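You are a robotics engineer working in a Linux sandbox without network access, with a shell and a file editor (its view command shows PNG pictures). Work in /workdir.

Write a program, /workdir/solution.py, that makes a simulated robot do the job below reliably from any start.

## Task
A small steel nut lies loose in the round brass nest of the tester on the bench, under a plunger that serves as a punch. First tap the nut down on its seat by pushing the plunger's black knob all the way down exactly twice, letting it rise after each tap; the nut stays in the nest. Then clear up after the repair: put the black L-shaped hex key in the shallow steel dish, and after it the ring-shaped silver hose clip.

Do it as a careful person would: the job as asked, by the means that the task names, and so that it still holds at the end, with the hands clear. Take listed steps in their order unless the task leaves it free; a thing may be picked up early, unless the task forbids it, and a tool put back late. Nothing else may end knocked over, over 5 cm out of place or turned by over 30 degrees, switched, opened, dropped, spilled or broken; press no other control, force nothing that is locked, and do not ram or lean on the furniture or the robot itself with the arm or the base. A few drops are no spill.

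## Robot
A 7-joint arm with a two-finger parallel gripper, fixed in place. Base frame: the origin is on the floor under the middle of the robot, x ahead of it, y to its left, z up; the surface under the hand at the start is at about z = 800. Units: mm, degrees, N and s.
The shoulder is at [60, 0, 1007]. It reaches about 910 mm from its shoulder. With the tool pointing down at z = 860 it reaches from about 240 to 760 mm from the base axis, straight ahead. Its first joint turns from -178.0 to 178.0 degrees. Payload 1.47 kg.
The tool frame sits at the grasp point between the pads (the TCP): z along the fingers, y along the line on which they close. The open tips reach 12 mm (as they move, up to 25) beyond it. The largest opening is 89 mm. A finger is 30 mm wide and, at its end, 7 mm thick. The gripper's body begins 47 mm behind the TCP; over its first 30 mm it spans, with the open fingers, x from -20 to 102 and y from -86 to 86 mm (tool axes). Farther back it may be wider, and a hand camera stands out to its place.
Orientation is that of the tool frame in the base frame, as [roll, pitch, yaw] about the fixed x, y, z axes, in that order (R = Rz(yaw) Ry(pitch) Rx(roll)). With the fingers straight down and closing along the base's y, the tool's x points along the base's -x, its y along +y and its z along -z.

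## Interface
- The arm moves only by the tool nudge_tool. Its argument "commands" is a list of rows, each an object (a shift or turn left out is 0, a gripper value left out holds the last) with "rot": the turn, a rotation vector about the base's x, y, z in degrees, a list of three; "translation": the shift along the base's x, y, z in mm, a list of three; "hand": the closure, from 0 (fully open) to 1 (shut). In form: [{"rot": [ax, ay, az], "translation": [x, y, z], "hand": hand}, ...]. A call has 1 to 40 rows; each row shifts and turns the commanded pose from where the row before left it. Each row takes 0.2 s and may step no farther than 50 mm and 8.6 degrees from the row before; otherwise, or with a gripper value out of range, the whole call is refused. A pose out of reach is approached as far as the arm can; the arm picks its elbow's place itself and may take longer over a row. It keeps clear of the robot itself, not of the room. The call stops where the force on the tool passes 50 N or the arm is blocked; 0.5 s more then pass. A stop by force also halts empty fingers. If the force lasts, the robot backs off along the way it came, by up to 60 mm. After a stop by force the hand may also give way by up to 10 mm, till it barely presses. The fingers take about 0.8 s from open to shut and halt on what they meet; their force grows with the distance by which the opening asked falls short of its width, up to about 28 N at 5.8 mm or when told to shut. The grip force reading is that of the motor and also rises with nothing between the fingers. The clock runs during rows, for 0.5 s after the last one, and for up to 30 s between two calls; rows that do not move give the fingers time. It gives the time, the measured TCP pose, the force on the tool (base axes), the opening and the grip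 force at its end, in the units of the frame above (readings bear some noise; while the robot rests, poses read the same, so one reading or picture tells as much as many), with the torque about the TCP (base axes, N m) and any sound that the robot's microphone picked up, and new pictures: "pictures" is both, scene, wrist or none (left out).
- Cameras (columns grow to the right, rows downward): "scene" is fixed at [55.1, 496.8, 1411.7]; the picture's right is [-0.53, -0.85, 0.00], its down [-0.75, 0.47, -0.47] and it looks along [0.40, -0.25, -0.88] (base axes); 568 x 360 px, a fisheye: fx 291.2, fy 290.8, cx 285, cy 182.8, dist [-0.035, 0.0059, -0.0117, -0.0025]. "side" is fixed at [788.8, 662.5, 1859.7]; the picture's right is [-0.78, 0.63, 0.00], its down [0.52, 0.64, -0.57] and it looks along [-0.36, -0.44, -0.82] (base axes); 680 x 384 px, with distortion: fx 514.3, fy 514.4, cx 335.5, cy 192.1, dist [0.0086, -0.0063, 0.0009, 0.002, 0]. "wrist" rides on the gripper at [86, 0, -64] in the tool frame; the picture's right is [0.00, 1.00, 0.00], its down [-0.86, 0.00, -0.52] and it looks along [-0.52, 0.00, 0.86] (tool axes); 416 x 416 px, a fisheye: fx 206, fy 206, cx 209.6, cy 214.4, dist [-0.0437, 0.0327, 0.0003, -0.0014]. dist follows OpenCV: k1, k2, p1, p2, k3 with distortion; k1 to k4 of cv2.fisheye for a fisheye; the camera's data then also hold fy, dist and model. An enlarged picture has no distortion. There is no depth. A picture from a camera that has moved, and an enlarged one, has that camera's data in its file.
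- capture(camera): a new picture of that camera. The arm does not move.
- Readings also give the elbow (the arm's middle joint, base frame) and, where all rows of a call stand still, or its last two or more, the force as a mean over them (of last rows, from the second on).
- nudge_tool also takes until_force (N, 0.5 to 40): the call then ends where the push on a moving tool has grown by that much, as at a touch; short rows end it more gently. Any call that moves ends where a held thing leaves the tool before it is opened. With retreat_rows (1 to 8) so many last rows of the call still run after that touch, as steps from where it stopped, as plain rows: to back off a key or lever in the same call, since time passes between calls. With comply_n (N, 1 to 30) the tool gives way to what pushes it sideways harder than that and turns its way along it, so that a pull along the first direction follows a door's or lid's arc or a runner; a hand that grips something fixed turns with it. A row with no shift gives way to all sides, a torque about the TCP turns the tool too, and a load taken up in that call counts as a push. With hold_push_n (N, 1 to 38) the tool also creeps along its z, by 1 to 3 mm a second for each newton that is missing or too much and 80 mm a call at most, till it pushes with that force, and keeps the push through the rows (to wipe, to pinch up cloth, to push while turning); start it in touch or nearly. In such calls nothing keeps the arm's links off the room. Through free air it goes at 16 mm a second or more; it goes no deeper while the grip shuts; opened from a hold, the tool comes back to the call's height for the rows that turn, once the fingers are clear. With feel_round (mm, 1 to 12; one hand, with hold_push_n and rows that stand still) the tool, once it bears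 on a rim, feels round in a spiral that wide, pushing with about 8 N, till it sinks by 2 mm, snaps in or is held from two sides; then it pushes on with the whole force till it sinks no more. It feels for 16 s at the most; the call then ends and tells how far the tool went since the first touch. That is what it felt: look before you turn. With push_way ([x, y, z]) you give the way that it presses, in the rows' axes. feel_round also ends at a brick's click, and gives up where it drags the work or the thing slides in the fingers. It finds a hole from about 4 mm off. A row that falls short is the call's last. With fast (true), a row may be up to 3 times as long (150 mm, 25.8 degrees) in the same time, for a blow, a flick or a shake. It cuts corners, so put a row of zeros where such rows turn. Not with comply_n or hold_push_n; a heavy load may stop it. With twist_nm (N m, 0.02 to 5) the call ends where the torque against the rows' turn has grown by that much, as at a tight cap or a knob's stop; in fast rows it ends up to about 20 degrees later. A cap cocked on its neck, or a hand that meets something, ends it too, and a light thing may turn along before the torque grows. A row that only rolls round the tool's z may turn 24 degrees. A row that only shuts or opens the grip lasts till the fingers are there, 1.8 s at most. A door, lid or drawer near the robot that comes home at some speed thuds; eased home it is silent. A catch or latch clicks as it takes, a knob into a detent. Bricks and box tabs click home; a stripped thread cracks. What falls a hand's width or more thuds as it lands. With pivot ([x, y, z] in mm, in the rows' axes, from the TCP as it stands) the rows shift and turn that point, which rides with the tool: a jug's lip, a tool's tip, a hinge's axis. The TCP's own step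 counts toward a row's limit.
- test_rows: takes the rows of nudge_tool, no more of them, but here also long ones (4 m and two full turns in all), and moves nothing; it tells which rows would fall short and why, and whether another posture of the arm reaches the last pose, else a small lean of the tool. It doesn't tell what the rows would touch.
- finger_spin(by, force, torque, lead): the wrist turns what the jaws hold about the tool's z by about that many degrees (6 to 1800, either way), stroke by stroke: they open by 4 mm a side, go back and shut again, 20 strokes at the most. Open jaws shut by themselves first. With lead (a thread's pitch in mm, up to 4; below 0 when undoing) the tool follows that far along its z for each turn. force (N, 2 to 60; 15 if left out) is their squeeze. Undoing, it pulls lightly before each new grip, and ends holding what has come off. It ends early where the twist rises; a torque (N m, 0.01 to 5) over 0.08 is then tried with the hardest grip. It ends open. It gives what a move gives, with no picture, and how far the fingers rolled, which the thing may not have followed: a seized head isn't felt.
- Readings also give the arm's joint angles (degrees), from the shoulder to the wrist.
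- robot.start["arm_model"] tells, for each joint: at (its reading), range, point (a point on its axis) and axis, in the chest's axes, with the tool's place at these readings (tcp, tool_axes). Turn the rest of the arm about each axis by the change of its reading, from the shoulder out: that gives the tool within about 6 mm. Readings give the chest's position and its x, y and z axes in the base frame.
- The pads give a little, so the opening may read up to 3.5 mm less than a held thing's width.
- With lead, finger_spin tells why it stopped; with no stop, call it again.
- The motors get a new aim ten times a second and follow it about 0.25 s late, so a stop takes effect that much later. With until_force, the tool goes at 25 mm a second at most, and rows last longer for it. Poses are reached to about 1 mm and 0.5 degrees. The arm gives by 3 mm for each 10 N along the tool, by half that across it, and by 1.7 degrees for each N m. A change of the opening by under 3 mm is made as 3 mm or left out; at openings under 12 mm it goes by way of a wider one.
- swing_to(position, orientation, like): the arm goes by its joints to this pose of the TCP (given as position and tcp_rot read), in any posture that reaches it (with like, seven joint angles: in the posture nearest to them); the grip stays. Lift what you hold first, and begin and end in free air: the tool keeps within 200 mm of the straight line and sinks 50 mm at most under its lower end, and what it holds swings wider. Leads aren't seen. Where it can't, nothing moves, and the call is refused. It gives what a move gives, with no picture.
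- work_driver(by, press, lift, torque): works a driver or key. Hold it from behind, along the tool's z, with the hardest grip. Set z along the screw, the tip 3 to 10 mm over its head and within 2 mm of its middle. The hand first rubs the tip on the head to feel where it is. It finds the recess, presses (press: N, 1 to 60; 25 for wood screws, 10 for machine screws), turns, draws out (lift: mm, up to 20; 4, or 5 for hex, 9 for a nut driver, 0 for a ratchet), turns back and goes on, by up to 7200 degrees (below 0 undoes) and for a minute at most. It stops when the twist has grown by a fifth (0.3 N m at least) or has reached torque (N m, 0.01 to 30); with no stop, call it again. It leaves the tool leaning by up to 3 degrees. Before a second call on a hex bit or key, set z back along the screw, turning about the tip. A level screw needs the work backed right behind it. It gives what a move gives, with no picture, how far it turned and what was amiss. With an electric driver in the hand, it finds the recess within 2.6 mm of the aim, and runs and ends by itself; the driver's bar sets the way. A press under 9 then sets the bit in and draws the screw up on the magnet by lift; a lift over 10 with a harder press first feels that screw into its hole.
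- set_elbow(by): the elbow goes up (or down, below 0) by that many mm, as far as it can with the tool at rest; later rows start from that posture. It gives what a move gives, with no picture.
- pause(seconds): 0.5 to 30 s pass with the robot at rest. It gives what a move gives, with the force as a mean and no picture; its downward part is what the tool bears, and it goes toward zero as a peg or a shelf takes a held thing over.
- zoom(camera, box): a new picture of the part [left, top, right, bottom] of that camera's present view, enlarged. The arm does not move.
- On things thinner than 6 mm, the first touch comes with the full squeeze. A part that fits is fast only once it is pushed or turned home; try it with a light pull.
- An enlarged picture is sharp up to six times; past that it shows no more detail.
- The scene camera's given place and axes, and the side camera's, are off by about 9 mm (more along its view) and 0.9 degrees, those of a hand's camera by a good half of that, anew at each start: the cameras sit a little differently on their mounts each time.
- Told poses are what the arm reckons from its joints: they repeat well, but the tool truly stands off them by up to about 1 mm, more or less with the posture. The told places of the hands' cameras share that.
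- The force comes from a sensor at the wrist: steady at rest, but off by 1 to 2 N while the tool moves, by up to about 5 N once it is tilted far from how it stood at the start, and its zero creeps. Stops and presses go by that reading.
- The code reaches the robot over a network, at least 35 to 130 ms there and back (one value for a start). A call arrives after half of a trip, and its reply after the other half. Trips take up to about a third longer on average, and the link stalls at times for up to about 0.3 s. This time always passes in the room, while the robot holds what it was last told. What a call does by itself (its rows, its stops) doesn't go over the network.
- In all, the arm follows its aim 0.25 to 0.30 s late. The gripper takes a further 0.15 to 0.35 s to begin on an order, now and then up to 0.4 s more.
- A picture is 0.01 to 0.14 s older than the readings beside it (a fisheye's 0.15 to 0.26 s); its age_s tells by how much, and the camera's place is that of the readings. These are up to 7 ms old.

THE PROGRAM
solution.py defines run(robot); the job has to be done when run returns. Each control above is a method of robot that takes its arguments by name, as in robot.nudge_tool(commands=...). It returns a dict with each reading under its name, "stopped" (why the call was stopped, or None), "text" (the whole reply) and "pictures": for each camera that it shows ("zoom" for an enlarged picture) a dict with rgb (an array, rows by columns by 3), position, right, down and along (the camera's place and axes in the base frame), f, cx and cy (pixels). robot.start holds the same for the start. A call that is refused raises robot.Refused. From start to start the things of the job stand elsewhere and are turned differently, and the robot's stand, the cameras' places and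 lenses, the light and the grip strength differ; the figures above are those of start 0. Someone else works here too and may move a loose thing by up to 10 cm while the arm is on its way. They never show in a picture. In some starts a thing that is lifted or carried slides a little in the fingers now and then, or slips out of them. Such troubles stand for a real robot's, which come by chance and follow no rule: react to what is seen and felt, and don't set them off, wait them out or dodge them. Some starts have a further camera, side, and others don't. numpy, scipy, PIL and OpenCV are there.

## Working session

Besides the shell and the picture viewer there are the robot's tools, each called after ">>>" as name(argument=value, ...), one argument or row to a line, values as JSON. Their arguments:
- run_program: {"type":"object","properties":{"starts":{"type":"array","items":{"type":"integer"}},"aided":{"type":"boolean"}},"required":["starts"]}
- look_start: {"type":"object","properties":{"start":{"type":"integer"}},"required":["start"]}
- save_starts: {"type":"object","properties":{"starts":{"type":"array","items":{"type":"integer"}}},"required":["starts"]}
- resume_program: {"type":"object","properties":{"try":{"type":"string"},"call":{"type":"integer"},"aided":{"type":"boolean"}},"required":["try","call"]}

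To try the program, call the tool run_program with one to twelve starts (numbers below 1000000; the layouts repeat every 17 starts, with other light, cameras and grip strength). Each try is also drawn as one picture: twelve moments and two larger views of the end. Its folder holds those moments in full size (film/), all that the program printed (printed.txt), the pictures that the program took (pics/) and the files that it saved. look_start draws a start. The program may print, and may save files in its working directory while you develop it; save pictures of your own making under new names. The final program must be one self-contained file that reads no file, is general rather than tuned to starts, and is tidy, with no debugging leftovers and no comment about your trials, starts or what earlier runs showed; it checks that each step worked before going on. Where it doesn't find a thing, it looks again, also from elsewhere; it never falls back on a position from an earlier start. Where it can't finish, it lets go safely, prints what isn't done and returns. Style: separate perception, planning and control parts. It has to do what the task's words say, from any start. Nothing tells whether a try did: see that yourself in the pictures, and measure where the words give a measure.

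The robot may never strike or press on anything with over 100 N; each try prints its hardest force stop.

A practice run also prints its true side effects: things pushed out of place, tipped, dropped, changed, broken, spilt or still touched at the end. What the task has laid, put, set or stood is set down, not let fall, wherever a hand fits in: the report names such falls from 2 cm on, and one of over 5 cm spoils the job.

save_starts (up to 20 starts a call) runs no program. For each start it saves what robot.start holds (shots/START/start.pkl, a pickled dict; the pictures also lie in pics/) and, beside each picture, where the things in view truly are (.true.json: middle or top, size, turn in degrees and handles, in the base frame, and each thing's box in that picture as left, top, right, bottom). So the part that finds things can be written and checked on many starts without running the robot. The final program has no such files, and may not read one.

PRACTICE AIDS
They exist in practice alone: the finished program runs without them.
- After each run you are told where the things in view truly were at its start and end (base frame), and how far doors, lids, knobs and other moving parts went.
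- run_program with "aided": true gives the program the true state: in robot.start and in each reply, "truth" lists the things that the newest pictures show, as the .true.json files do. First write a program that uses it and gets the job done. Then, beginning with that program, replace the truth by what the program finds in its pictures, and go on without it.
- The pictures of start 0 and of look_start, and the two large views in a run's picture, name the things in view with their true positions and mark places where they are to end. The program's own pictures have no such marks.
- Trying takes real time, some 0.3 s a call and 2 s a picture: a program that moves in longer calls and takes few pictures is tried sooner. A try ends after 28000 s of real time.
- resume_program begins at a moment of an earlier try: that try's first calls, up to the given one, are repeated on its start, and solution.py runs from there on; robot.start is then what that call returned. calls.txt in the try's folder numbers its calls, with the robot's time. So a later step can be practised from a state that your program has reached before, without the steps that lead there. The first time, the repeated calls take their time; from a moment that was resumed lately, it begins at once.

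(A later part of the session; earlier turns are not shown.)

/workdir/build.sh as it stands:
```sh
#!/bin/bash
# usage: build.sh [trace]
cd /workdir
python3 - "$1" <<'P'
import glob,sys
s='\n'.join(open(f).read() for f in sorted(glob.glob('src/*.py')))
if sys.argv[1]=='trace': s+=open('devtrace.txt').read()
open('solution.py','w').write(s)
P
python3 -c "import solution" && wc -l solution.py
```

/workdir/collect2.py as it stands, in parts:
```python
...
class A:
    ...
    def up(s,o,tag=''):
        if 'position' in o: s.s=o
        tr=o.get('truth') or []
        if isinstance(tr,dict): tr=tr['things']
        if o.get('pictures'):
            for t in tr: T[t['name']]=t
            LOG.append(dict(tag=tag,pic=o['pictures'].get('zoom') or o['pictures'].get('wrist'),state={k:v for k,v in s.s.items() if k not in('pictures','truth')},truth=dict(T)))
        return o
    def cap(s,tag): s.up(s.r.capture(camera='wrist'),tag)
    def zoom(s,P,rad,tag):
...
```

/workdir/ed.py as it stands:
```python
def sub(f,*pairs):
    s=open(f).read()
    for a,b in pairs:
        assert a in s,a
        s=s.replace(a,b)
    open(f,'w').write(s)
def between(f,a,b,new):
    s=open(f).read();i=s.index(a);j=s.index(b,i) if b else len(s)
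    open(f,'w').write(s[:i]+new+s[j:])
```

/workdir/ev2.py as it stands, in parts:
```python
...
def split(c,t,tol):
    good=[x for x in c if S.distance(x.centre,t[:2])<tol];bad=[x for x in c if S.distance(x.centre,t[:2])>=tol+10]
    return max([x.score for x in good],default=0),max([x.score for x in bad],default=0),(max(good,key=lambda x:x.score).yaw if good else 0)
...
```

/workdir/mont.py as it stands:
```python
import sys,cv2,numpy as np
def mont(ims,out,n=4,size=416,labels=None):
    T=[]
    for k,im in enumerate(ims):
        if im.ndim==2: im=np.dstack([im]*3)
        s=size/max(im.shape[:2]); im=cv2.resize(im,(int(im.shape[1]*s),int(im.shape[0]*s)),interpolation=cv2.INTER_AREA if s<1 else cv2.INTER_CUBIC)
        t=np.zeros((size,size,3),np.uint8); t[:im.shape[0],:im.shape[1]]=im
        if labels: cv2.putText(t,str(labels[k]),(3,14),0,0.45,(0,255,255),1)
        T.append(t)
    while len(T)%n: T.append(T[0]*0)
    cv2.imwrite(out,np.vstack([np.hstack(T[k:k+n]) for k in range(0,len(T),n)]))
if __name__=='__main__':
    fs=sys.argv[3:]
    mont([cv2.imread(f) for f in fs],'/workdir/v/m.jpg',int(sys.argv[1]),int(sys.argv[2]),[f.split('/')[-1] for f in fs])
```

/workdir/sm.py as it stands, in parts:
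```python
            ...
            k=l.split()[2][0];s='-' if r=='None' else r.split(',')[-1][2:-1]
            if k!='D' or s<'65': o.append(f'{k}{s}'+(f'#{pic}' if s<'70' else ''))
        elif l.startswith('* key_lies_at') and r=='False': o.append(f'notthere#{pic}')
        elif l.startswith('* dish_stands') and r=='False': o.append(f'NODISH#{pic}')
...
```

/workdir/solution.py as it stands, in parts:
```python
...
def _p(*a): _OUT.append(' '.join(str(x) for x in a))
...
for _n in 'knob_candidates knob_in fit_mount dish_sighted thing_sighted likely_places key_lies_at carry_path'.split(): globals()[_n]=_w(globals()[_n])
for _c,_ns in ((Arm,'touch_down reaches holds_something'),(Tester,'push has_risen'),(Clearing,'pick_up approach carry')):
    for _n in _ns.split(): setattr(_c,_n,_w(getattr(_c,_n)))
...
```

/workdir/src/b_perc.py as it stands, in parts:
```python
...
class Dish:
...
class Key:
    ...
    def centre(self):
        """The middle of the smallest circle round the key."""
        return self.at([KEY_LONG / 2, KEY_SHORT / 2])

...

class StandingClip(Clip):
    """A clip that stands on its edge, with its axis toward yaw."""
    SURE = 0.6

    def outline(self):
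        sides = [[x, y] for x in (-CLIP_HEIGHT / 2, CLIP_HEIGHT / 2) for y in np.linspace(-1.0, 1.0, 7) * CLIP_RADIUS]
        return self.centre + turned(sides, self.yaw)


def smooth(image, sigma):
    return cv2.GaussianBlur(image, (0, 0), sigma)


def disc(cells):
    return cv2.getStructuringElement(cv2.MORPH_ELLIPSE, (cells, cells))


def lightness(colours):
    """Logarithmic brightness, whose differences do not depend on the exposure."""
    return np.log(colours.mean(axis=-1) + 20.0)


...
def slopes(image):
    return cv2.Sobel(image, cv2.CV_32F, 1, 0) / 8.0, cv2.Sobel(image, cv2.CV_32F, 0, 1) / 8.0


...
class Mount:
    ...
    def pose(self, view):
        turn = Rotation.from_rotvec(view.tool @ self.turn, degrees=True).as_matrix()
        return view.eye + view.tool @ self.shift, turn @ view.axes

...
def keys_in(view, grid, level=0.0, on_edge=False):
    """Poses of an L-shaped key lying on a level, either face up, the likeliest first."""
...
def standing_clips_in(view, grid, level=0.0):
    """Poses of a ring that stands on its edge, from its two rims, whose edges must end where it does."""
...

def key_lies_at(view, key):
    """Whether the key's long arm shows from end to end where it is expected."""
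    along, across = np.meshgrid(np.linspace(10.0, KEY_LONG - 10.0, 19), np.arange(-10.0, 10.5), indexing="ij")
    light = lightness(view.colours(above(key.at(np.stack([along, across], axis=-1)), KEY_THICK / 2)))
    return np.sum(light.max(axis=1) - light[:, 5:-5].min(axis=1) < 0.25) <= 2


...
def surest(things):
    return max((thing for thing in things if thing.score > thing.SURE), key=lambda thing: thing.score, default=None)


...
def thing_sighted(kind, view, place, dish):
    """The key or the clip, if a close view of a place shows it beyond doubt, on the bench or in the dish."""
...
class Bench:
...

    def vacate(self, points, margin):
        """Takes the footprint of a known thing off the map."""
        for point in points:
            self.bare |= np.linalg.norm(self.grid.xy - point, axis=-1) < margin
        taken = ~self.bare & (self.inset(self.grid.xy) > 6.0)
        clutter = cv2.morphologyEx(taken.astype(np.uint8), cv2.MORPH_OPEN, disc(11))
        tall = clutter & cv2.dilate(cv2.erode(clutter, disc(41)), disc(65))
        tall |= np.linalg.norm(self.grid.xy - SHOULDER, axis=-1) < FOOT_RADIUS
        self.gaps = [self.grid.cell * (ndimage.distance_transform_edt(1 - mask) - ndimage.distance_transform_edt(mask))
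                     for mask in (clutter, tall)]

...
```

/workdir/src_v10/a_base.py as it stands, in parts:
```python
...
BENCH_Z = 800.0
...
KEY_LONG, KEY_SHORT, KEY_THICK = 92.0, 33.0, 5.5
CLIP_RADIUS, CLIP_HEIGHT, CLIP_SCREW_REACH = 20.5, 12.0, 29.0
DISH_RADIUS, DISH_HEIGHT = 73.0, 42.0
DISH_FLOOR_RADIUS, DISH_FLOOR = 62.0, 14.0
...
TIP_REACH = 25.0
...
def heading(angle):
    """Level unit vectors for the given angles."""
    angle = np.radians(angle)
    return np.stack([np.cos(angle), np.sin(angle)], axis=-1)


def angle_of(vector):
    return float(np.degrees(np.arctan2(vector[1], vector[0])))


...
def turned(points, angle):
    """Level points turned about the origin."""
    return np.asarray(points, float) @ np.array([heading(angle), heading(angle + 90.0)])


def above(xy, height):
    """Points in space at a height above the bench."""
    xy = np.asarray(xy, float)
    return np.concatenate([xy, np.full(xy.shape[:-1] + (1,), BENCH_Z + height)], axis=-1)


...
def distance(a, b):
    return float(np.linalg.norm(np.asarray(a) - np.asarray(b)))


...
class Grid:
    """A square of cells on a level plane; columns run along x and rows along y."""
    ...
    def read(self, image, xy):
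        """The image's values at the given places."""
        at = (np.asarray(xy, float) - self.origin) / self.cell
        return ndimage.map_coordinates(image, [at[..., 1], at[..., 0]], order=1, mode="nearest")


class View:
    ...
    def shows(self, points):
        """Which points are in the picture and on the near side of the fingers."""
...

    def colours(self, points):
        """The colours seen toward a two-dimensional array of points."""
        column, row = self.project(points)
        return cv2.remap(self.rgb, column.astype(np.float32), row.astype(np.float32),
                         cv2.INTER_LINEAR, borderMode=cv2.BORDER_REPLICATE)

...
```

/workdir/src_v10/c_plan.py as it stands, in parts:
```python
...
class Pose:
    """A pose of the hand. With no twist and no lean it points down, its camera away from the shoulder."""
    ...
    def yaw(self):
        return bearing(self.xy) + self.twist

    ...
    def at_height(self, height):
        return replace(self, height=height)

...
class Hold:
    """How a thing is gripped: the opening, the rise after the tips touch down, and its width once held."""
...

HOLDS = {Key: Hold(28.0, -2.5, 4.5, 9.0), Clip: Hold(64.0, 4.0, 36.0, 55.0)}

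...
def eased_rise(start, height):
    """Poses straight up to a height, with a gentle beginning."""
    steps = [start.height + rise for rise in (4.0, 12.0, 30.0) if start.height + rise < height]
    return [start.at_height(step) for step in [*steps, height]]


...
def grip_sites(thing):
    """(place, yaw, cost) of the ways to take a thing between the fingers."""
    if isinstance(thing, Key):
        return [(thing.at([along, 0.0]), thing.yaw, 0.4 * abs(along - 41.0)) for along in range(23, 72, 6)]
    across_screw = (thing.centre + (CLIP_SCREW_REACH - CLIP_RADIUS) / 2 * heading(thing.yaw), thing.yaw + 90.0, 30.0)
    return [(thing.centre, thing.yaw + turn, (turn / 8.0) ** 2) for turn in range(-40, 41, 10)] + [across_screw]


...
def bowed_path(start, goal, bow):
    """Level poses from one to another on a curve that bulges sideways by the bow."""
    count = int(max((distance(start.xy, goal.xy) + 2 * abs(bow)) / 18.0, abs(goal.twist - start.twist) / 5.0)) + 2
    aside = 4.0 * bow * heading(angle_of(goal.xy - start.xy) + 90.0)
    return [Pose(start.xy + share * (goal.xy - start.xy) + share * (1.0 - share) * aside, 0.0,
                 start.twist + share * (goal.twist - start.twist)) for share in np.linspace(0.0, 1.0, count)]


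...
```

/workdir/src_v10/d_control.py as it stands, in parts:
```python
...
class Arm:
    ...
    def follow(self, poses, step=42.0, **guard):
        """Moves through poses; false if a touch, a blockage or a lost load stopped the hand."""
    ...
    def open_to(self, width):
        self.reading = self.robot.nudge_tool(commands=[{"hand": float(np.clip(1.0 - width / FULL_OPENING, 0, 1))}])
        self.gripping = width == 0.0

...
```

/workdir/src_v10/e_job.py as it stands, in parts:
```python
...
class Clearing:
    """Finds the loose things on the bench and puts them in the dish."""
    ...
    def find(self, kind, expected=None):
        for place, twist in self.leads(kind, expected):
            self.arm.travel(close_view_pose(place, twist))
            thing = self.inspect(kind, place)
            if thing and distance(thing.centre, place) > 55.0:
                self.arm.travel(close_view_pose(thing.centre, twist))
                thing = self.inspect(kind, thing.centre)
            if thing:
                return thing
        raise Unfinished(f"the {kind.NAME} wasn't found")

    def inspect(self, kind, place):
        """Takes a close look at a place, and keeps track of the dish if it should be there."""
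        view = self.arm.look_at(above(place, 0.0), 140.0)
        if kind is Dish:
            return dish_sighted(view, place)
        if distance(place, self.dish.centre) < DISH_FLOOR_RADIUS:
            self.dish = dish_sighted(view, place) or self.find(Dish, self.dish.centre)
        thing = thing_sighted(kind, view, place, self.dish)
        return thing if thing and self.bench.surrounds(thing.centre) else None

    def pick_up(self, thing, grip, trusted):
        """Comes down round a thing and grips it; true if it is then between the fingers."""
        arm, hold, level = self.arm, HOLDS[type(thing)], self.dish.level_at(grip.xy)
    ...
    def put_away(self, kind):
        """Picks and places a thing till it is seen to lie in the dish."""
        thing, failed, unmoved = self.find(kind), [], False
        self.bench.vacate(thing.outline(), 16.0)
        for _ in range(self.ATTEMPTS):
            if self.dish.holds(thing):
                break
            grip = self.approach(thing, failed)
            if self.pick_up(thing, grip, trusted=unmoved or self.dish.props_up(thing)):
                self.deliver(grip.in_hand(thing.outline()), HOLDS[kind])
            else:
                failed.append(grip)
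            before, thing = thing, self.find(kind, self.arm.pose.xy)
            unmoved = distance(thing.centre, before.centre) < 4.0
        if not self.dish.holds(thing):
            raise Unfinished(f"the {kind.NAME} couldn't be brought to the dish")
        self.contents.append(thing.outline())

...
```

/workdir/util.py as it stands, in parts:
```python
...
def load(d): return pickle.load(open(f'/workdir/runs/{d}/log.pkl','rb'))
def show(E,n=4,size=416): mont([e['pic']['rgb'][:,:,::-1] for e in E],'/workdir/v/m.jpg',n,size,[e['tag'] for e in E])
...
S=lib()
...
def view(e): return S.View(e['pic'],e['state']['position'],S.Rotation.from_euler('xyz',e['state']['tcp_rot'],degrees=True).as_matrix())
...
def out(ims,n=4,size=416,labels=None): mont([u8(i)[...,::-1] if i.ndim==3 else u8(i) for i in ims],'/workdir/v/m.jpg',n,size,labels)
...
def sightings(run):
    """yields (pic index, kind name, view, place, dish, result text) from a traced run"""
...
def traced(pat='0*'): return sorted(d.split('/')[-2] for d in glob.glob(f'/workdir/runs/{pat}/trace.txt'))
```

View /workdir/v/m.jpg

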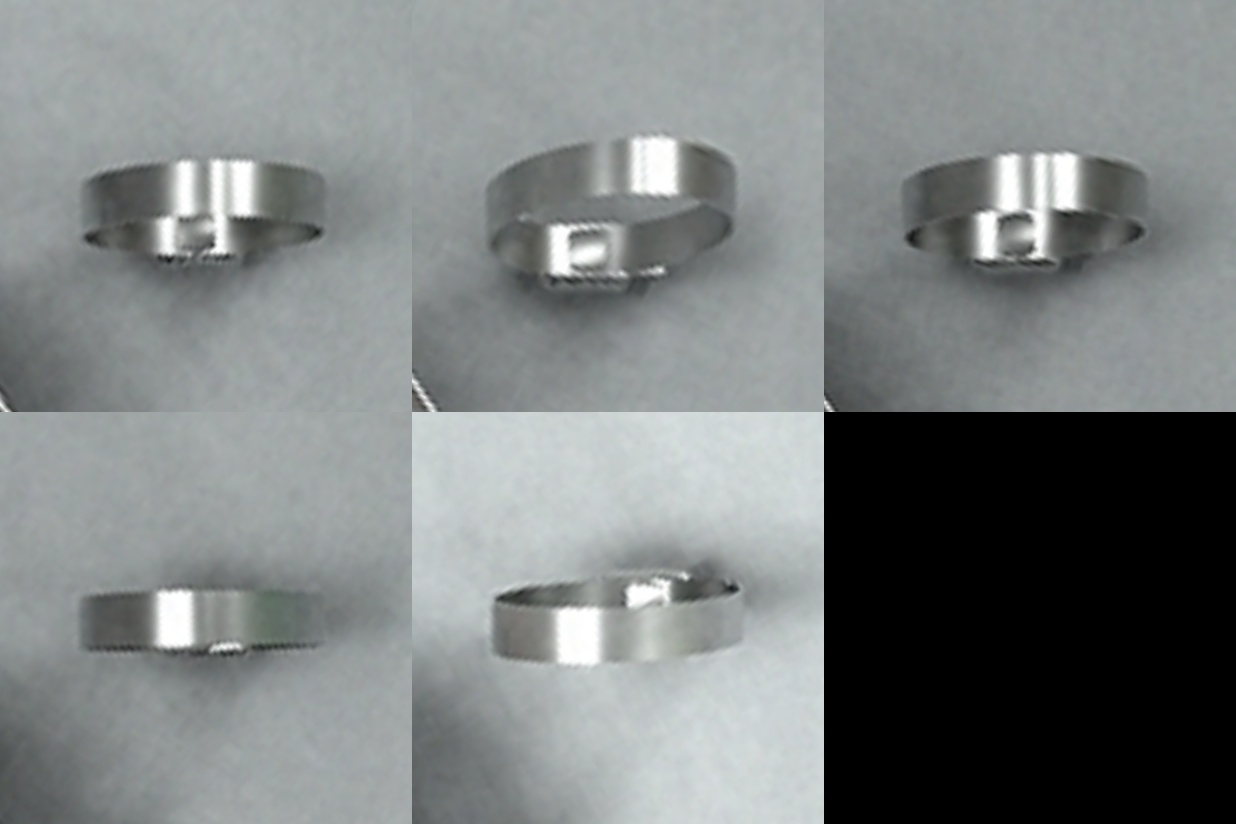

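```bash
cd /workdir && cp src_v10/b_perc.py src/b_perc.py && python3 - <<'P'
from ed import *
sub('src/a_base.py',
('''    def colours(self, points):''','''    def through(self, points, height):
        """Where the rays toward points meet a level plane."""
        rays = points - self.eye
        return self.eye[:2] + rays[..., :2] * (BENCH_Z + height - self.eye[2]) / rays[..., 2:]

    def colours(self, points):'''))
sub('src/b_perc.py',
('''def smooth(image, sigma):''','''class StandingClip(Clip):
    """A clip that stands or leans on its edge, with its axis toward yaw."""
    SURE = 0.5

    def outline(self):
        sides = [[x, y] for x in (-CLIP_HEIGHT / 2, CLIP_HEIGHT / 2) for y in np.linspace(-1.0, 1.0, 7) * CLIP_RADIUS]
        return self.centre + turned(sides, self.yaw)


def smooth(image, sigma):'''),
('''def key_lies_at(view, key):''','''def standing_clips_in(view, grid, level, dish):
    """Sharp-edged, shiny things as long as the clip is wide, on the bench or on the dish's floor."""
    points = above(grid.xy, level + CLIP_SCREW_REACH - 3.0)
    rim, floor, foot = (np.linalg.norm(view.through(points, height) - dish.centre, axis=-1)
                        for height in (DISH_HEIGHT, DISH_FLOOR, 0.0))
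    if level:
        free = (rim < DISH_RADIUS - 5.0) & (floor < DISH_FLOOR_RADIUS - 5.0)
        key = surest(keys_in(view, grid, level))
        for point in key.outline() if key else ():
            free &= np.linalg.norm(view.through(points, level + KEY_THICK / 2) - point, axis=-1) > 8.0
    else:
        free = (rim > DISH_RADIUS + 5.0) & (foot > DISH_FLOOR_RADIUS + 7.0)
    colours = view.colours(points)
    light = smooth(lightness(colours), 0.7)
    sharp = (np.hypot(*slopes(light - smooth(light, 3.0))) > 0.02) & free & view.shows(points)
    blobs, count = ndimage.label(cv2.dilate(sharp.astype(np.uint8), disc(9)))
    clips = []
    for blob in range(1, count + 1):
        cells = sharp & (blobs == blob)
        centre, (length, width), yaw = cv2.minAreaRect(grid.xy[cells].astype(np.float32))
        if max(length,width)>20:
            clips.append(StandingClip(np.array(centre), yaw + 90.0 * (length > width), 1.0))
            object.__setattr__(clips[-1],'dbg',(max(length,width),min(length,width),cells.sum()*grid.cell**2))
    global DBG
    DBG=np.where(sharp[...,None],colours*[1,.4,.4]+[60,0,0],colours*(0.6+0.4*free[...,None]))
    return clips


def key_lies_at(view, key):'''))
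P
cat > ev8.py <<'P'
from util import *
import sys,time
from multiprocessing import Pool
np.set_printoptions(precision=0,suppress=True)
ims=[];lab=[]
for run in traced(sys.argv[1]):
    for pic,k,v,place,dish,r in sightings(run):
        if dish is None or k=='Dish' or pic not in map(int,sys.argv[2].split(',')): continue
        for lv,g in ((0.,S.Grid(place,140,0.7)),(14.,S.Grid(dish.centre,90,0.7))):
            a=S.standing_clips_in(v,g,lv,dish);ims.append(S.DBG);lab.append(str(pic))
            print(pic,lv,[(c.centre,round(c.yaw),np.array(c.dbg)) for c in a])
out(ims,4,400,lab)
P
python3 ev8.py 010_start31 24,26,35,42
```

```text
24 0.0 [(array([237., 183.]), 48, array([ 191.,   41., 2819.])), (array([332., 228.]), 87, array([ 46.,  28., 745.])), (array([301., 261.]), 147, array([53.,  6., 26.])), (array([314., 313.]), 5, array([35.,  2.,  9.]))]
24 14.0 [(array([252., 272.]), 59, array([29.,  0.,  8.]))]
26 0.0 [(array([204., 170.]), 45, array([ 200.,  102., 3062.])), (array([333., 230.]), 84, array([ 48.,  36., 898.]))]
26 14.0 [(array([239., 257.]), 90, array([53.,  7., 12.])), (array([236., 283.]), 59, array([57.,  1., 49.])), (array([272., 292.]), 148, array([21.,  1., 21.]))]
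35 0.0 [(array([263., 146.]), 45, array([ 219.,   51., 3889.])), (array([330., 227.]), 101, array([ 45.,  21., 481.])), (array([288., 254.]), 137, array([98., 22., 68.]))]
35 14.0 [(array([227., 280.]), 58, array([85.,  9., 48.])), (array([291., 276.]), 148, array([21.,  1., 15.]))]
42 0.0 [(array([250., 127.]), 45, array([ 208.,   98., 5747.])), (array([331., 225.]), 85, array([ 48.,  21., 623.])), (array([248., 228.]), 100, array([23.,  4., 24.])), (array([309., 323.]), 11, array([21.,  2., 18.]))]
42 14.0 [(array([271., 281.]), 60, array([ 51.,  41., 932.]))]
```

View /workdir/v/m.jpg

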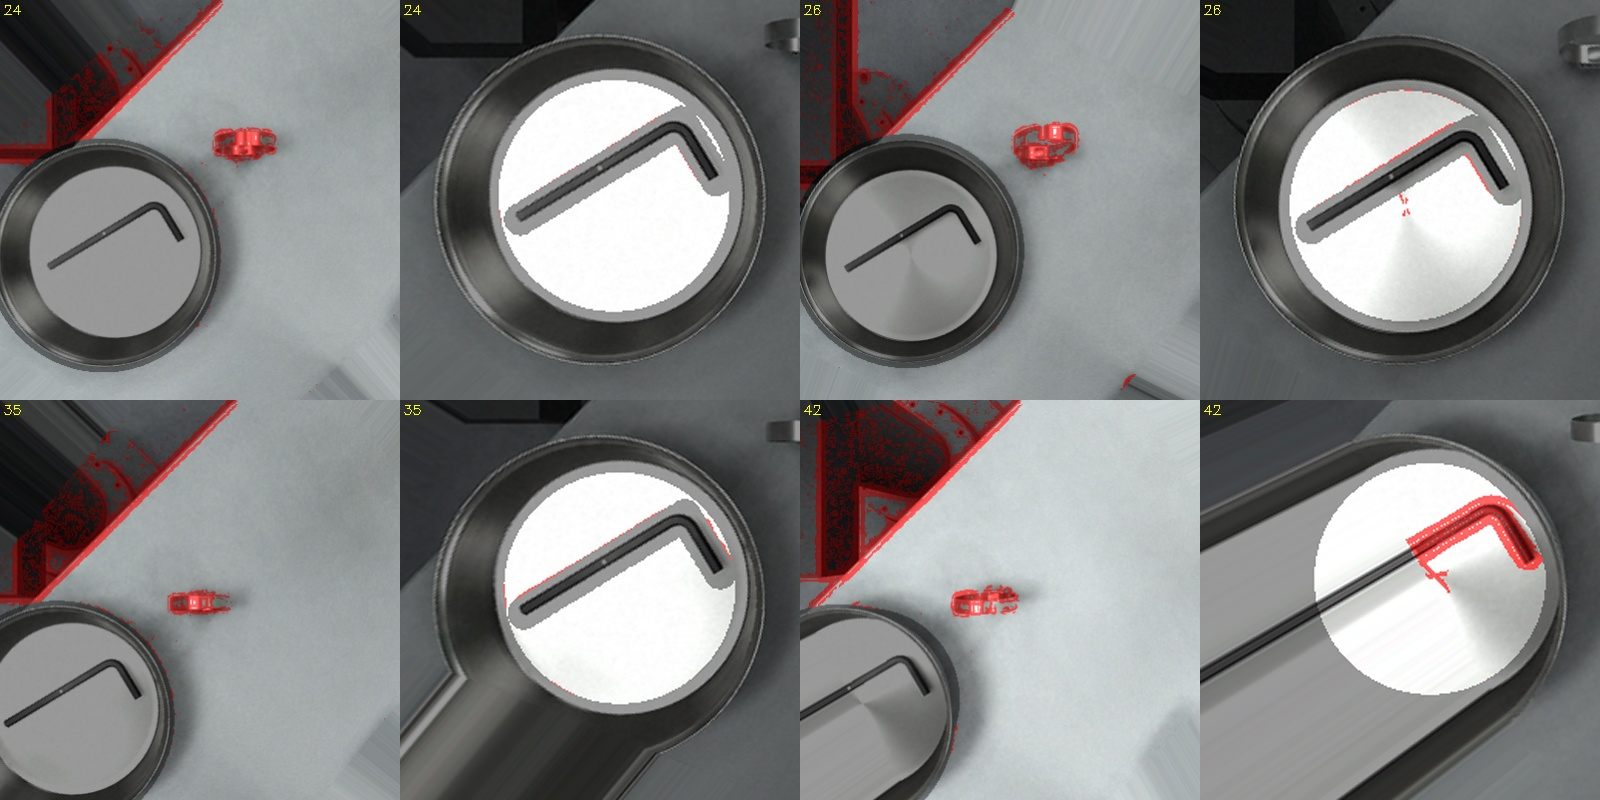

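```bash
cd /workdir && python3 - <<'P'
from ed import *
between('src/b_perc.py','def standing_clips_in','def key_lies_at','''def open_ground(view, points, dish):
    """Which points have the bench or the dish's floor behind them, and not the dish's wall or the key in it."""
    def gap(xy, height):
        return np.linalg.norm(view.through(points, height) - xy, axis=-1)

    rim, floor, foot = (gap(dish.centre, height) for height in (DISH_HEIGHT, DISH_FLOOR, 0.0))
    ground = (rim > DISH_RADIUS + 5.0) & (foot > DISH_FLOOR_RADIUS + 7.0)
    key = surest(filter(dish.holds, keys_in(view, Grid(dish.centre, 90.0, 1.0), DISH_FLOOR)))
    if key:
        off_key = np.min([gap(xy, DISH_FLOOR + KEY_THICK / 2) for xy in key.outline()], axis=0) > 8.0
        ground |= (rim < DISH_RADIUS - 5.0) & (floor < DISH_FLOOR_RADIUS - 5.0) & off_key
    return ground


def standing_clips_in(view, grid, dish):
    """Sharp-edged, colourless things with a glint, rated by how near their length is to the clip's."""
    points = above(grid.xy, CLIP_SCREW_REACH)
    colours, ground = view.colours(points), open_ground(view, points, dish) & view.shows(points)
    if not ground.any():
        return []
    light = smooth(lightness(colours), 0.7)
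    detail = np.hypot(*slopes(light - smooth(light, 2.0)))
    sharp = ground & (detail > max(0.013, 5.0 * np.percentile(detail[ground], 25)))
    blobs, _ = ndimage.label(smooth(sharp.astype(np.float32), 3.0) > 0.25)
    white, clips = np.percentile(colours[ground], 70, axis=0), []
    for blob in 1 + np.flatnonzero(np.bincount(blobs.ravel())[1:] * grid.cell ** 2 > 300.0):
        xy, shades = grid.xy[blobs == blob], colours[blobs == blob] / white
        yaw = angle_of(np.linalg.eigh(np.cov(xy.T))[1][:, 0])
        low, high = np.percentile(turned(xy, -yaw), [1, 99], axis=0)
        if shades.min(axis=1).max() > 1.0 and np.percentile(np.ptp(shades, axis=1), 75) < 0.12:
            misfit = abs(high[1] - low[1] - 2 * CLIP_RADIUS - 3.0) / 25.0
            clips.append(StandingClip(turned((low + high) / 2, yaw), yaw, 1.0 - misfit))
    return clips


''')
sub('src/b_perc.py',('''    def vacate(self, points, margin):''','''    def was_bare(self, xy):
        """Whether the map has nothing at a place."""
        return self.bare[np.linalg.norm(self.grid.xy - xy, axis=-1) < 15.0].mean() > 0.7

    def vacate(self, points, margin):'''))
sub('src/e_job.py',
('''        thing = thing_sighted(kind, view, place, self.dish)
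''','''        thing = thing_sighted(kind, view, place, self.dish)
        if kind is Clip and handled and not thing:
            thing = surest(clip for clip in standing_clips_in(view, Grid(place, 140.0, 0.7), self.dish)
                           if self.bench.was_bare(clip.centre))
'''),
('''            thing = self.inspect(kind, place)
''','''            thing = self.inspect(kind, place, handled=expected is not None)
'''),
('''self.inspect(kind, thing.centre)''','''self.inspect(kind, thing.centre, handled=expected is not None)'''),
('''    def inspect(self, kind, place):
        """Takes a close look at a place, and keeps track of the dish if it should be there."""''',
'''    def inspect(self, kind, place, handled):
        """Takes a close look at a place, and keeps track of the dish if it should be there.

        A clip that has been handled may have come to stand on its edge.
        """'''),
('HOLDS[kind])','HOLDS[type(thing)])'))
sub('src/c_plan.py',('''HOLDS = {Key: Hold(28.0, -2.5, 4.5, 9.0), Clip: Hold(64.0, 4.0, 36.0, 55.0)}''',
'''HOLDS = {Key: Hold(28.0, -2.5, 4.5, 9.0), Clip: Hold(64.0, 4.0, 36.0, 55.0), StandingClip: Hold(64.0, 4.0, 5.0, 55.0)}'''),
('''    across_screw =''','''    if isinstance(thing, StandingClip):
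        return [(thing.centre, thing.yaw + way + turn, (way + 4.0 * abs(turn)) / 18.0)
                for way in (0.0, 90.0) for turn in range(-30, 31, 15)]
    across_screw ='''))
P
cat > ev8.py <<'P'
from util import *
import sys,time
from multiprocessing import Pool
np.set_printoptions(precision=0,suppress=True)
def f(run):
    o=[];seen=set()
    for pic,k,v,place,dish,r in sightings(run):
        if dish is None or k=='Dish': continue
        a=[c for c in S.standing_clips_in(v,S.Grid(place,140,0.7),dish) if c.score>.3]
        o.append(f'{pic}{k[0]}:'+','.join('%s%d(%d %d)'%('D' if S.distance(c.centre,dish.centre)<70 else 'b',c.score*100,*c.centre) for c in a))
    return run+' '+' '.join(o)
if __name__=='__main__':
    for r in Pool(2).map(f,traced(sys.argv[1])): print(r)
P
time OMP_NUM_THREADS=1 python3 ev8.py '010*'
```

```text
010_start25 16K:b70(496 178) 18K:b64(493 181),b86(631 188) 19K:b56(494 195),b91(629 203) 21K: 22C:b65(489 199),b64(618 212) 23C:D55(203 413) 24K:D58(204 413)
010_start27 16K:b64(381 81),b90(562 203) 18K: 19C:b64(368 75) 20C:D40(118 397) 21K:D47(112 397)
010_start28 16K:b66(293 -305),b91(488 -202) 18K: 19C:b73(286 -313) 20C:D77(260 100) 21K:b79(161 46),D77(260 100)
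010_start31 16K:b91(365 163) 18K:b63(366 185) 20K:b73(355 199) 22K:b62(345 202) 23C:b74(355 195) 24C:b96(331 227) 26C:b88(331 227) 28C:b92(330 227) 35C:b97(329 226) 42C:b88(331 225)
010_start32 16K:b90(521 158) 18K: 19C:b74(520 177),b95(595 239) 20C:b74(54 394),D60(181 483) 21K:D59(181 483),b97(297 586)
010_start33 16K:b58(417 55),b78(566 199) 18K: 19C:b62(408 54) 20C:b53(133 228),D59(257 245) 21K:D58(256 244)
010_start34 16K:b60(458 167),b82(441 397) 18K: 19C:b62(461 157) 20C:D59(241 321) 21K:D53(241 322)
010_start37 16K:b75(528 -256) 18K: 19K: 21K:b86(387 -52) 22C:b65(386 -84) 23C:D57(420 67) 24K:D76(419 68)
010_start41 16K:b88(493 -295) 18K:b58(483 -283) 19K:b89(495 -294) 21K:b87(494 -295) 23K: 24K: 25K: 26C: 27C:D89(295 138),D91(312 162) 28K:D40(303 147)
010_start44 16K:b62(378 81),b90(559 202) 18K: 19C:b64(368 75) 20C:D56(116 398) 21K:D71(115 399)
real	0m21.887s
user	0m37.417s
sys	0m1.618s
```

```bash
cd /workdir && cat > stress.txt <<'P'

# ---- development drop test ----
_left=[4,9];_home={};_rng=[None]
_carry0=Clearing.carry;_holds0=Dish.holds
def _carry(self,path):
    k=len(self.contents);arm=self.arm
    if _rng[0] is None: _rng[0]=np.random.default_rng(int(self.dish.centre.sum()*1000)%100000)
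    r=_rng[0]
    if _left[k]<=0: return _carry0(self,path)
    _left[k]-=1
    a=_home.setdefault(k,angle_of(arm.pose.xy-self.dish.centre))
    xy=self.dish.centre+r.uniform(45,100)*heading(a+r.uniform(-15,15))
    goal=Pose(xy,TIP_REACH+58,float(np.clip(arm.pose.twist+r.uniform(-40,40),-100,100)))
    arm.follow(eased_rise(arm.pose,goal.height)+[p.at_height(goal.height) for p in bowed_path(arm.pose,goal,0)[1:]])
    _p('* DROP ->',round(distance(xy,self.dish.centre)))
    arm.open_to(arm.width+7);arm.open_to(0.0)
    return False
Clearing.carry=_carry
import sys as _sys
def _holds(self,thing):
    r=_holds0(self,thing)
    if _sys._getframe(1).f_code.co_name=='put_away':
        _p('* holds ->',r)
        if _left[0 if isinstance(thing,Key) else 1]>0: return False
    return r
Dish.holds=_holds
P
python3 - <<'P'
from ed import *
sub('build.sh',("if sys.argv[1]=='trace': s+=open('devtrace.txt').read()","if sys.argv[1]: s+=open('devtrace.txt').read()\nif sys.argv[1]=='stress': s+=open('stress.txt').read()"))
sub('devtrace.txt',("(Clearing,'pick_up approach carry')","(Clearing,'pick_up approach carry inspect')"),
("            return o\n","""            if n=='zoom' and 'truth' in o:
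                T=o['truth'];T=T['things'] if isinstance(T,dict) and 'things' in T else T
                for t in T:
                    if t['name'] in ('hex key','hose clip','steel parts dish'): _p('T',t['name'].split()[-1],*t['centre'],t.get('tilt'))
            return o
"""))
sub('sm.py',("        elif l.startswith('* key_lies_at')","""        elif l.startswith('* inspect') and r.startswith('Standing'): o.append('ST'+r.split(',')[-1][:-1][-2:])
        elif l.startswith('* DROP'): o.append('\\n   DROP'+r)
        elif l.startswith('* holds ->') and r=='True': o.append('IN')
        elif l.startswith('T '):
            q=l.split();T[q[1]]=[float(x) for x in q[2:]]
        elif l.startswith('* key_lies_at')"""),
("    o=[];","    T={};o=[];"),
("            if k!='D' or","""            t=T.pop({'K':'key','C':'clip'}.get(k),None)
            if t and 'dish' in T: o.append('(r%d z%d t%d)'%(((t[0]-T['dish'][0])**2+(t[1]-T['dish'][1])**2)**.5,t[2]-800,t[3]))
            if k!='D' or"""))
P
grep -n truth collect2.py head.py | head -5; ./build.sh stress
```

```text
collect2.py:21:        tr=o.get('truth') or []
collect2.py:25:            LOG.append(dict(tag=tag,pic=o['pictures'].get('zoom') or o['pictures'].get('wrist'),state={k:v for k,v in s.s.items() if k not in('pictures','truth')},truth=dict(T)))
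head.py:21:        tr=o.get('truth') or []
head.py:25:            LOG.append(dict(tag=tag,pic=o['pictures'].get('zoom') or o['pictures'].get('wrist'),state={k:v for k,v in s.s.items() if k not in('pictures','truth')},truth=dict(T)))
1275 solution.py
```

>>> run_program(
  starts=[0,4,8,11,14,15],
  aided=true,
)

```text
start 0: the program ran to its end; ended at 1408 s after 771 calls; force stops 0; side effects: none; picture: runs/011_start0/film.png
truly, at the start (base frame, mm): tester plunger middle [728.0, 318.0, 1006.0], slid to -0.0 (shut 0.0, open 62.0); hex key middle [420.0, 279.0, 802.0], turned 175.0 degrees; steel parts dish middle [235.0, 340.0, 821.0], turned -148.0 degrees; hose clip middle [459.0, 158.0, 806.0], turned -100.0 degrees
truly, at the end (base frame, mm): tester plunger middle [728.0, 318.0, 1006.0], slid to -0.0 (shut 0.0, open 62.0); hex key middle [319.0, 299.0, 802.0], turned 55.0 degrees; steel parts dish middle [249.0, 336.0, 821.0], turned -152.0 degrees; hose clip middle [459.0, 158.0, 806.0], turned -100.0 degrees; sponge middle [551.0, 340.0, 816.0]; moulded cap middle [633.0, 209.0, 811.0], turned -45.0 degrees
truly, parts that move: tester plunger slides from 0 (shut) to 62 (open) mm: -0 at the start, -0 to 62 on the way, -0 at the end; tester reset button slides from 0 (shut) to 4 (open) mm: -0 at the start, -0 to -0 on the way, -0 at the end; tester power switch turns from 0 (shut) to 90 (open) degrees: 0 at the start, 0 to 0 on the way, 0 at the end; tester air valve turns from 0 (shut) to 90 (open) degrees: 0 at the start, 0 to 0 on the way, 0 at the end
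Not done: the hex key in the dish, the hose clip in the dish (the hex key couldn't be brought to the dish).

start 4: the program ran to its end; ended at 210 s after 123 calls; force stops 0; side effects: none; picture: runs/011_start4/film.png
truly, at the start (base frame, mm): tester plunger middle [640.0, -290.0, 1006.0], slid to -0.0 (shut 0.0, open 62.0); hex key middle [254.0, -348.0, 802.0], turned -171.0 degrees; steel parts dish middle [266.0, 132.0, 821.0], turned 74.0 degrees; hose clip middle [298.0, -147.0, 806.0], turned 44.0 degrees
truly, at the end (base frame, mm): tester plunger middle [640.0, -290.0, 1006.0], slid to -0.0 (shut 0.0, open 62.0); hex key middle [140.0, -144.0, 48.0], turned 94.0 degrees; steel parts dish middle [266.0, 132.0, 821.0], turned 74.0 degrees; hose clip middle [298.0, -147.0, 806.0], turned 44.0 degrees
truly, parts that move: tester plunger slides from 0 (shut) to 62 (open) mm: -0 at the start, -0 to 62 on the way, -0 at the end; tester reset button slides from 0 (shut) to 4 (open) mm: -0 at the start, -0 to -0 on the way, -0 at the end; tester power switch turns from 0 (shut) to 90 (open) degrees: 0 at the start, 0 to 0 on the way, 0 at the end; tester air valve turns from 0 (shut) to 90 (open) degrees: 0 at the start, 0 to 0 on the way, 0 at the end
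Not done: the hex key in the dish, the hose clip in the dish (the hex key wasn't found).

start 8: the program ran to its end; ended at 397 s after 249 calls; force stops 0; side effects: hex key was let fall 3 cm into its place; picture: runs/011_start8/film.png
truly, at the start (base frame, mm): tester plunger middle [728.0, 318.0, 1006.0], slid to -0.0 (shut 0.0, open 62.0); hex key middle [571.0, 50.0, 802.0], turned -139.0 degrees; steel parts dish middle [196.0, 397.0, 821.0], turned -5.0 degrees; hose clip middle [488.0, 198.0, 806.0], turned 36.0 degrees
truly, at the end (base frame, mm): tester plunger middle [728.0, 318.0, 1006.0], slid to -0.0 (shut 0.0, open 62.0); hex key middle [240.0, 363.0, 819.0], turned -97.0 degrees; steel parts dish middle [199.0, 394.0, 821.0], turned -4.0 degrees; hose clip middle [488.0, 198.0, 806.0], turned 36.0 degrees; sponge middle [551.0, 340.0, 816.0]
truly, parts that move: tester plunger slides from 0 (shut) to 62 (open) mm: -0 at the start, -0 to 62 on the way, -0 at the end; tester reset button slides from 0 (shut) to 4 (open) mm: -0 at the start, -0 to -0 on the way, -0 at the end; tester power switch turns from 0 (shut) to 90 (open) degrees: 0 at the start, 0 to 0 on the way, 0 at the end; tester air valve turns from 0 (shut) to 90 (open) degrees: 0 at the start, 0 to 0 on the way, 0 at the end; kitchen scale tare button slides from 0 (shut) to 2 (open) mm: -0 at the start, -0 to -0 on the way, -0 at the end
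Not done: the hex key in the dish, the hose clip in the dish (the hex key couldn't be brought to the dish).

start 11: the program ran to its end; ended at 642 s after 353 calls; force stops 0; side effects: hose clip was let fall 2 cm into its place; picture: runs/011_start11/film.png
truly, at the start (base frame, mm): tester plunger middle [640.0, -190.0, 1006.0], slid to -0.0 (shut 0.0, open 62.0); hex key middle [365.0, -224.0, 802.0], turned 10.0 degrees; steel parts dish middle [276.0, 95.0, 821.0], turned -66.0 degrees; hose clip middle [284.0, -312.0, 806.0], turned -101.0 degrees
truly, at the end (base frame, mm): tester plunger middle [640.0, -190.0, 1006.0], slid to -0.0 (shut 0.0, open 62.0); hex key middle [289.0, 97.0, 816.0], turned 97.0 degrees; steel parts dish middle [275.0, 94.0, 821.0], turned -66.0 degrees; hose clip middle [246.0, 74.0, 819.0], turned -37.0 degrees; sponge middle [530.0, -50.0, 816.0]
truly, parts that move: tester plunger slides from 0 (shut) to 62 (open) mm: -0 at the start, -0 to 62 on the way, -0 at the end; tester reset button slides from 0 (shut) to 4 (open) mm: -0 at the start, -0 to -0 on the way, -0 at the end; tester power switch turns from 0 (shut) to 90 (open) degrees: 0 at the start, 0 to 0 on the way, 0 at the end; tester air valve turns from 0 (shut) to 90 (open) degrees: 0 at the start, 0 to 0 on the way, 0 at the end
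Not done: the hose clip in the dish (the hose clip couldn't be brought to the dish).

start 14: the program ran to its end; ended at 218 s after 129 calls; force stops 0; side effects: hex key was dropped, not set down; hex key was let fall 7 cm into its place; picture: runs/011_start14/film.png
truly, at the start (base frame, mm): tester plunger middle [693.0, 354.0, 1006.0], slid to -0.0 (shut 0.0, open 62.0); hex key middle [481.0, 36.0, 802.0], turned 37.0 degrees; steel parts dish middle [237.0, 303.0, 821.0], turned 81.0 degrees; hose clip middle [353.0, 194.0, 806.0], turned -24.0 degrees
truly, at the end (base frame, mm): tester plunger middle [693.0, 354.0, 1006.0], slid to -0.0 (shut 0.0, open 62.0); hex key middle [270.0, 247.0, 802.0], turned 43.0 degrees; steel parts dish middle [237.0, 303.0, 821.0], turned 81.0 degrees; hose clip middle [353.0, 194.0, 806.0], turned -24.0 degrees; moulded cap middle [597.0, 244.0, 811.0], turned -45.0 degrees; sponge middle [516.0, 375.0, 816.0]; moulded cap middle [658.0, 184.0, 811.0], turned -5.0 degrees
truly, parts that move: tester plunger slides from 0 (shut) to 62 (open) mm: -0 at the start, -0 to 62 on the way, -0 at the end; tester reset button slides from 0 (shut) to 4 (open) mm: -0 at the start, -0 to -0 on the way, -0 at the end; tester power switch turns from 0 (shut) to 90 (open) degrees: 0 at the start, 0 to 0 on the way, 0 at the end; tester air valve turns from 0 (shut) to 90 (open) degrees: 0 at the start, 0 to 0 on the way, 0 at the end; kitchen scale tare button slides from 0 (shut) to 2 (open) mm: -0 at the start, -0 to -0 on the way, -0 at the end
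Not done: the hex key in the dish, the hose clip in the dish (the hex key wasn't found).

start 15: the program ran to its end; ended at 580 s after 316 calls; force stops 0; side effects: hex key was dropped, not set down; hex key was let fall 5 cm into its place; picture: runs/011_start15/film.png
truly, at the start (base frame, mm): tester plunger middle [693.0, 354.0, 1006.0], slid to -0.0 (shut 0.0, open 62.0); hex key middle [472.0, 33.0, 802.0], turned -58.0 degrees; steel parts dish middle [170.0, 467.0, 821.0], turned -108.0 degrees; hose clip middle [518.0, 176.0, 806.0], turned -39.0 degrees
truly, at the end (base frame, mm): tester plunger middle [693.0, 354.0, 1006.0], slid to -0.0 (shut 0.0, open 62.0); hex key middle [170.0, 392.0, 802.0], turned 10.0 degrees; steel parts dish middle [168.0, 466.0, 821.0], turned -106.0 degrees; hose clip middle [518.0, 176.0, 806.0], turned -39.0 degrees; sponge middle [516.0, 375.0, 816.0]
truly, parts that move: tester plunger slides from 0 (shut) to 62 (open) mm: -0 at the start, -0 to 62 on the way, -0 at the end; tester reset button slides from 0 (shut) to 4 (open) mm: -0 at the start, -0 to -0 on the way, -0 at the end; tester power switch turns from 0 (shut) to 90 (open) degrees: 0 at the start, 0 to 0 on the way, 0 at the end; tester air valve turns from 0 (shut) to 90 (open) degrees: 0 at the start, 0 to 0 on the way, 0 at the end
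Not done: the hex key in the dish, the hose clip in the dish (the hex key couldn't be brought to the dish).
```

```bash
cd /workdir && python3 sm.py '011*' | cut -c1-700; python3 - <<'P'
from util import *
E=[]
for r in ('011_start0','011_start8','011_start14','011_start15'):
    L=load(r);z=[e for e in L if 'zoom' in e['tag']]
    for e in (z[-1],z[-3]): e=dict(e);e['tag']=r+' '+e['tag'];E.append(e)
show(E)
P
```

```text
011_start0 cal[ 729. 317.5 1085.5],0.30] pT hT pT hT (r194 z2 t0) K85 v0 pick5.9 
   DROP92 (r140 z2 t180) K92 v0 pick5.9 
   DROP53 (r64 z31 t69) K70 V0 pickFAIL (r69 z30 t96) K71 V0 pickFAIL (r66 z30 t84) K-#22 (r65 z30 t79) K63#24 (r70 z31 t105) K-#25 (r67 z30 t89) K74 V0 pickFAIL (r89 z2 t180) K-#27 (r89 z2 t180) K86 v24 pickFAIL (r87 z2 t180) K-#30 (r87 z2 t180) K-#32 (r87 z2 t180) K-#33 (r87 z2 t180) K70 v26 pickFAIL (r87 z2 t180) K-#42 (r87 z2 t180) K80 v32 pickFAIL (r87 z2 t180) K-#45 (r87 z2 t180) K-#47 (r87 z2 t180) K-#48 (r87 z2 t180) K-#56 (r87 z2 t180) K-#57 (r87 z2 t180) K-#58 (r87 z2 t180) K65#65 V0 pickFAIL (r82 z2 t180) K-#66 (r82 z2 t180) K-#68 (r82 z2 t180) K-#69 (r82 z2 t180) K-#71 (r82 z2 t180) K-#78 (r82 z2 t180) K-#79 (r82 z2 t180) K-#80 (r82 z2 t180) K82 v25 pickFAIL (r82 z2 t180) K-#88 (
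011_start11 cal[ 638.8 -189.8 1086.2],0.23] pT hT pT hT (r331 z2 t0) K89 v0 pick5.9 
   DROP99 (r92 z13 t76) K76 v0 pick5.0 
   DROP67 (r100 z13 t91) K75 v0 pick5.0 
   DROP60 (r99 z13 t94) K71 (r99 z13 t94) K75 v0 pick5.0 
   DROP86 (r96 z14 t74) K77 v0 pick5.0 V0 (r14 z16 t0) K81 IN IN (r407 z6 t0) C90 v-5 pick41.9 
   DROP52 (r55 z35 t44) C-#25 ST67 IN V31 pickFAIL (r31 z20 t0) C89 IN V0 pick41.9 
   DROP61 (r149 z5 t175) C63#27 (r149 z5 t175) C93 v-5 pick39.9 
   DROP94 (r162 z5 t175) C69#29 (r162 z5 t175) C95 v-5 pick41.9 
   DROP89 (r151 z6 t0) C76 (r151 z6 t0) C01#32 v-5 pick41.6 
   DROP48 (r35 z19 t175) C88 IN V10 pickFAIL (r35 z19 t175) C81 IN V23 pickFAIL (r35 z19 t175) C85 IN V23 pickFAIL (r35 z19 t175) C82 IN V23 pickFAIL (r35 z19 t175) C84 IN V10 pickFAIL (r35 z19 t175) C82 IN V23 pickFAIL (r35 z19 t175) C84 IN V23 pickFAIL (r35 z19 t175) C85 IN V23 pickFAIL (r35 z19 t175) C82 IN V23 pickFAIL (r35 z19 t175) C82 IN V23 pickFAIL (r35 z19 t175) C82 IN V13 pickFAIL (r35 z19 t175) C84 IN V23 pickFAIL (r35 z19 t175) C85 IN V23 pickFAIL (r35 z19 t175) C84 IN V23 pickFAIL (r35 z19 t175) C85 IN
011_start14 cal[ 691.4 355.7 1085.7],0.24] pT hT pT hT (r361 z2 t0) K89 v0 pick6.5 
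   DROP71 (r39 z34 t22) K90 V0 pick6.5 
   DROP88 (r65 z2 t0) K-#19 (r65 z2 t0) K-#21 (r65 z2 t0) K-#22 (r65 z2 t0) K-#24 (r65 z2 t0) K-#31 (r65 z2 t0) K-#32 (r65 z2 t0) K-#39 (r65 z2 t0) K-#40
011_start15 cal[ 694.2 353.2 1086. ],0.14] pT hT pT hT (r528 z2 t0) K93 v0 notthere#17 pickFAIL (r446 z2 t0) K92 (r446 z2 t0) K93 v0 pick6.5 
   DROP97 (r75 z2 t0) K65#21 v42 pickFAIL (r75 z2 t0) K60#22 v42 pickFAIL (r75 z2 t0) K64#23 v42 pickFAIL (r75 z2 t0) K-#24 (r75 z2 t0) K-#26 (r75 z2 t0) K-#27 (r75 z2 t0) K-#29 (r75 z2 t0) K68#30 (r75 z2 t0) K-#31 (r75 z2 t0) K-#38 (r75 z2 t0) K-#39 (r75 z2 t0) K67#46 v42 pickFAIL (r75 z2 t0) K62#47 v42 pickFAIL (r75 z2 t0) K61#48 v42 pickFAIL (r75 z2 t0) K-#49 (r75 z2 t0) K-#51 (r75 z2 t0) K-#52 (r75 z2 t0) K-#54 (r75 z2 t0) K-#55 (r75 z2 t0) K60#62 v42 pickFAIL (r75 z2 t0) K60#63 v42 pickFAIL (r75 z2 t0) K60#64 v42 pickFAIL (r75 z2 t0) K63#65 v42 pickFAIL (r75 z2 t0) K61#66 v42 pickFAIL (r75 z2 t0) K60#67 v42 pickFAIL (r75 z2 t0) K61#68 v42 pickFAIL (r75 z2 t0) K60#69 v42 pickFAIL (r75 z2
011_start4 cal[ 639.2 -289.9 1086.3],0.32] pT hT pT hT (r480 z2 t0) K91 v0 pick6.0 
   DROP66 (r43 z19 t89) K71 V0 pick4.8 
   DROP71 (r303 z-752 t0) K-#19 (r303 z-752 t0) K-#21 (r303 z-752 t0) K-#22 (r303 z-752 t0) K-#24 (r303 z-752 t0) K-#31
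011_start8 cal[ 728.5 317.3 1086.4],0.44] pT hT pT hT (r510 z2 t0) K92 v0 notthere#17 pickFAIL (r432 z2 t0) K93 (r432 z2 t0) K91 v0 pick6.5 
   DROP63 (r52 z19 t84) K75 V27 pickFAIL (r52 z19 t85) K73 V28 pickFAIL (r51 z19 t85) K74 V20 pickFAIL (r52 z19 t85) K73 V28 pickFAIL (r51 z19 t86) K74 V28 pickFAIL (r51 z19 t86) K73 V28 pickFAIL (r51 z19 t86) K74 V20 pickFAIL (r51 z19 t86) K73 V20 pickFAIL (r52 z19 t86) K73 V20 pickFAIL (r52 z19 t86) K73 V28 pickFAIL (r52 z19 t86) K74 V28 pickFAIL (r52 z19 t86) K73 V15 pickFAIL (r52 z19 t86) K73 V20 pickFAIL (r52 z19 t86) K73 V28 pickFAIL (r52 z19 t86) K73 V28 pickFAIL (r51 z19 t86) K73 V28 pickFAIL (r51 z19 t86) K73 V28 pickFAIL (r51 z19 t86) K74 V20 pickFAIL (r51 z19 t87) K73
```

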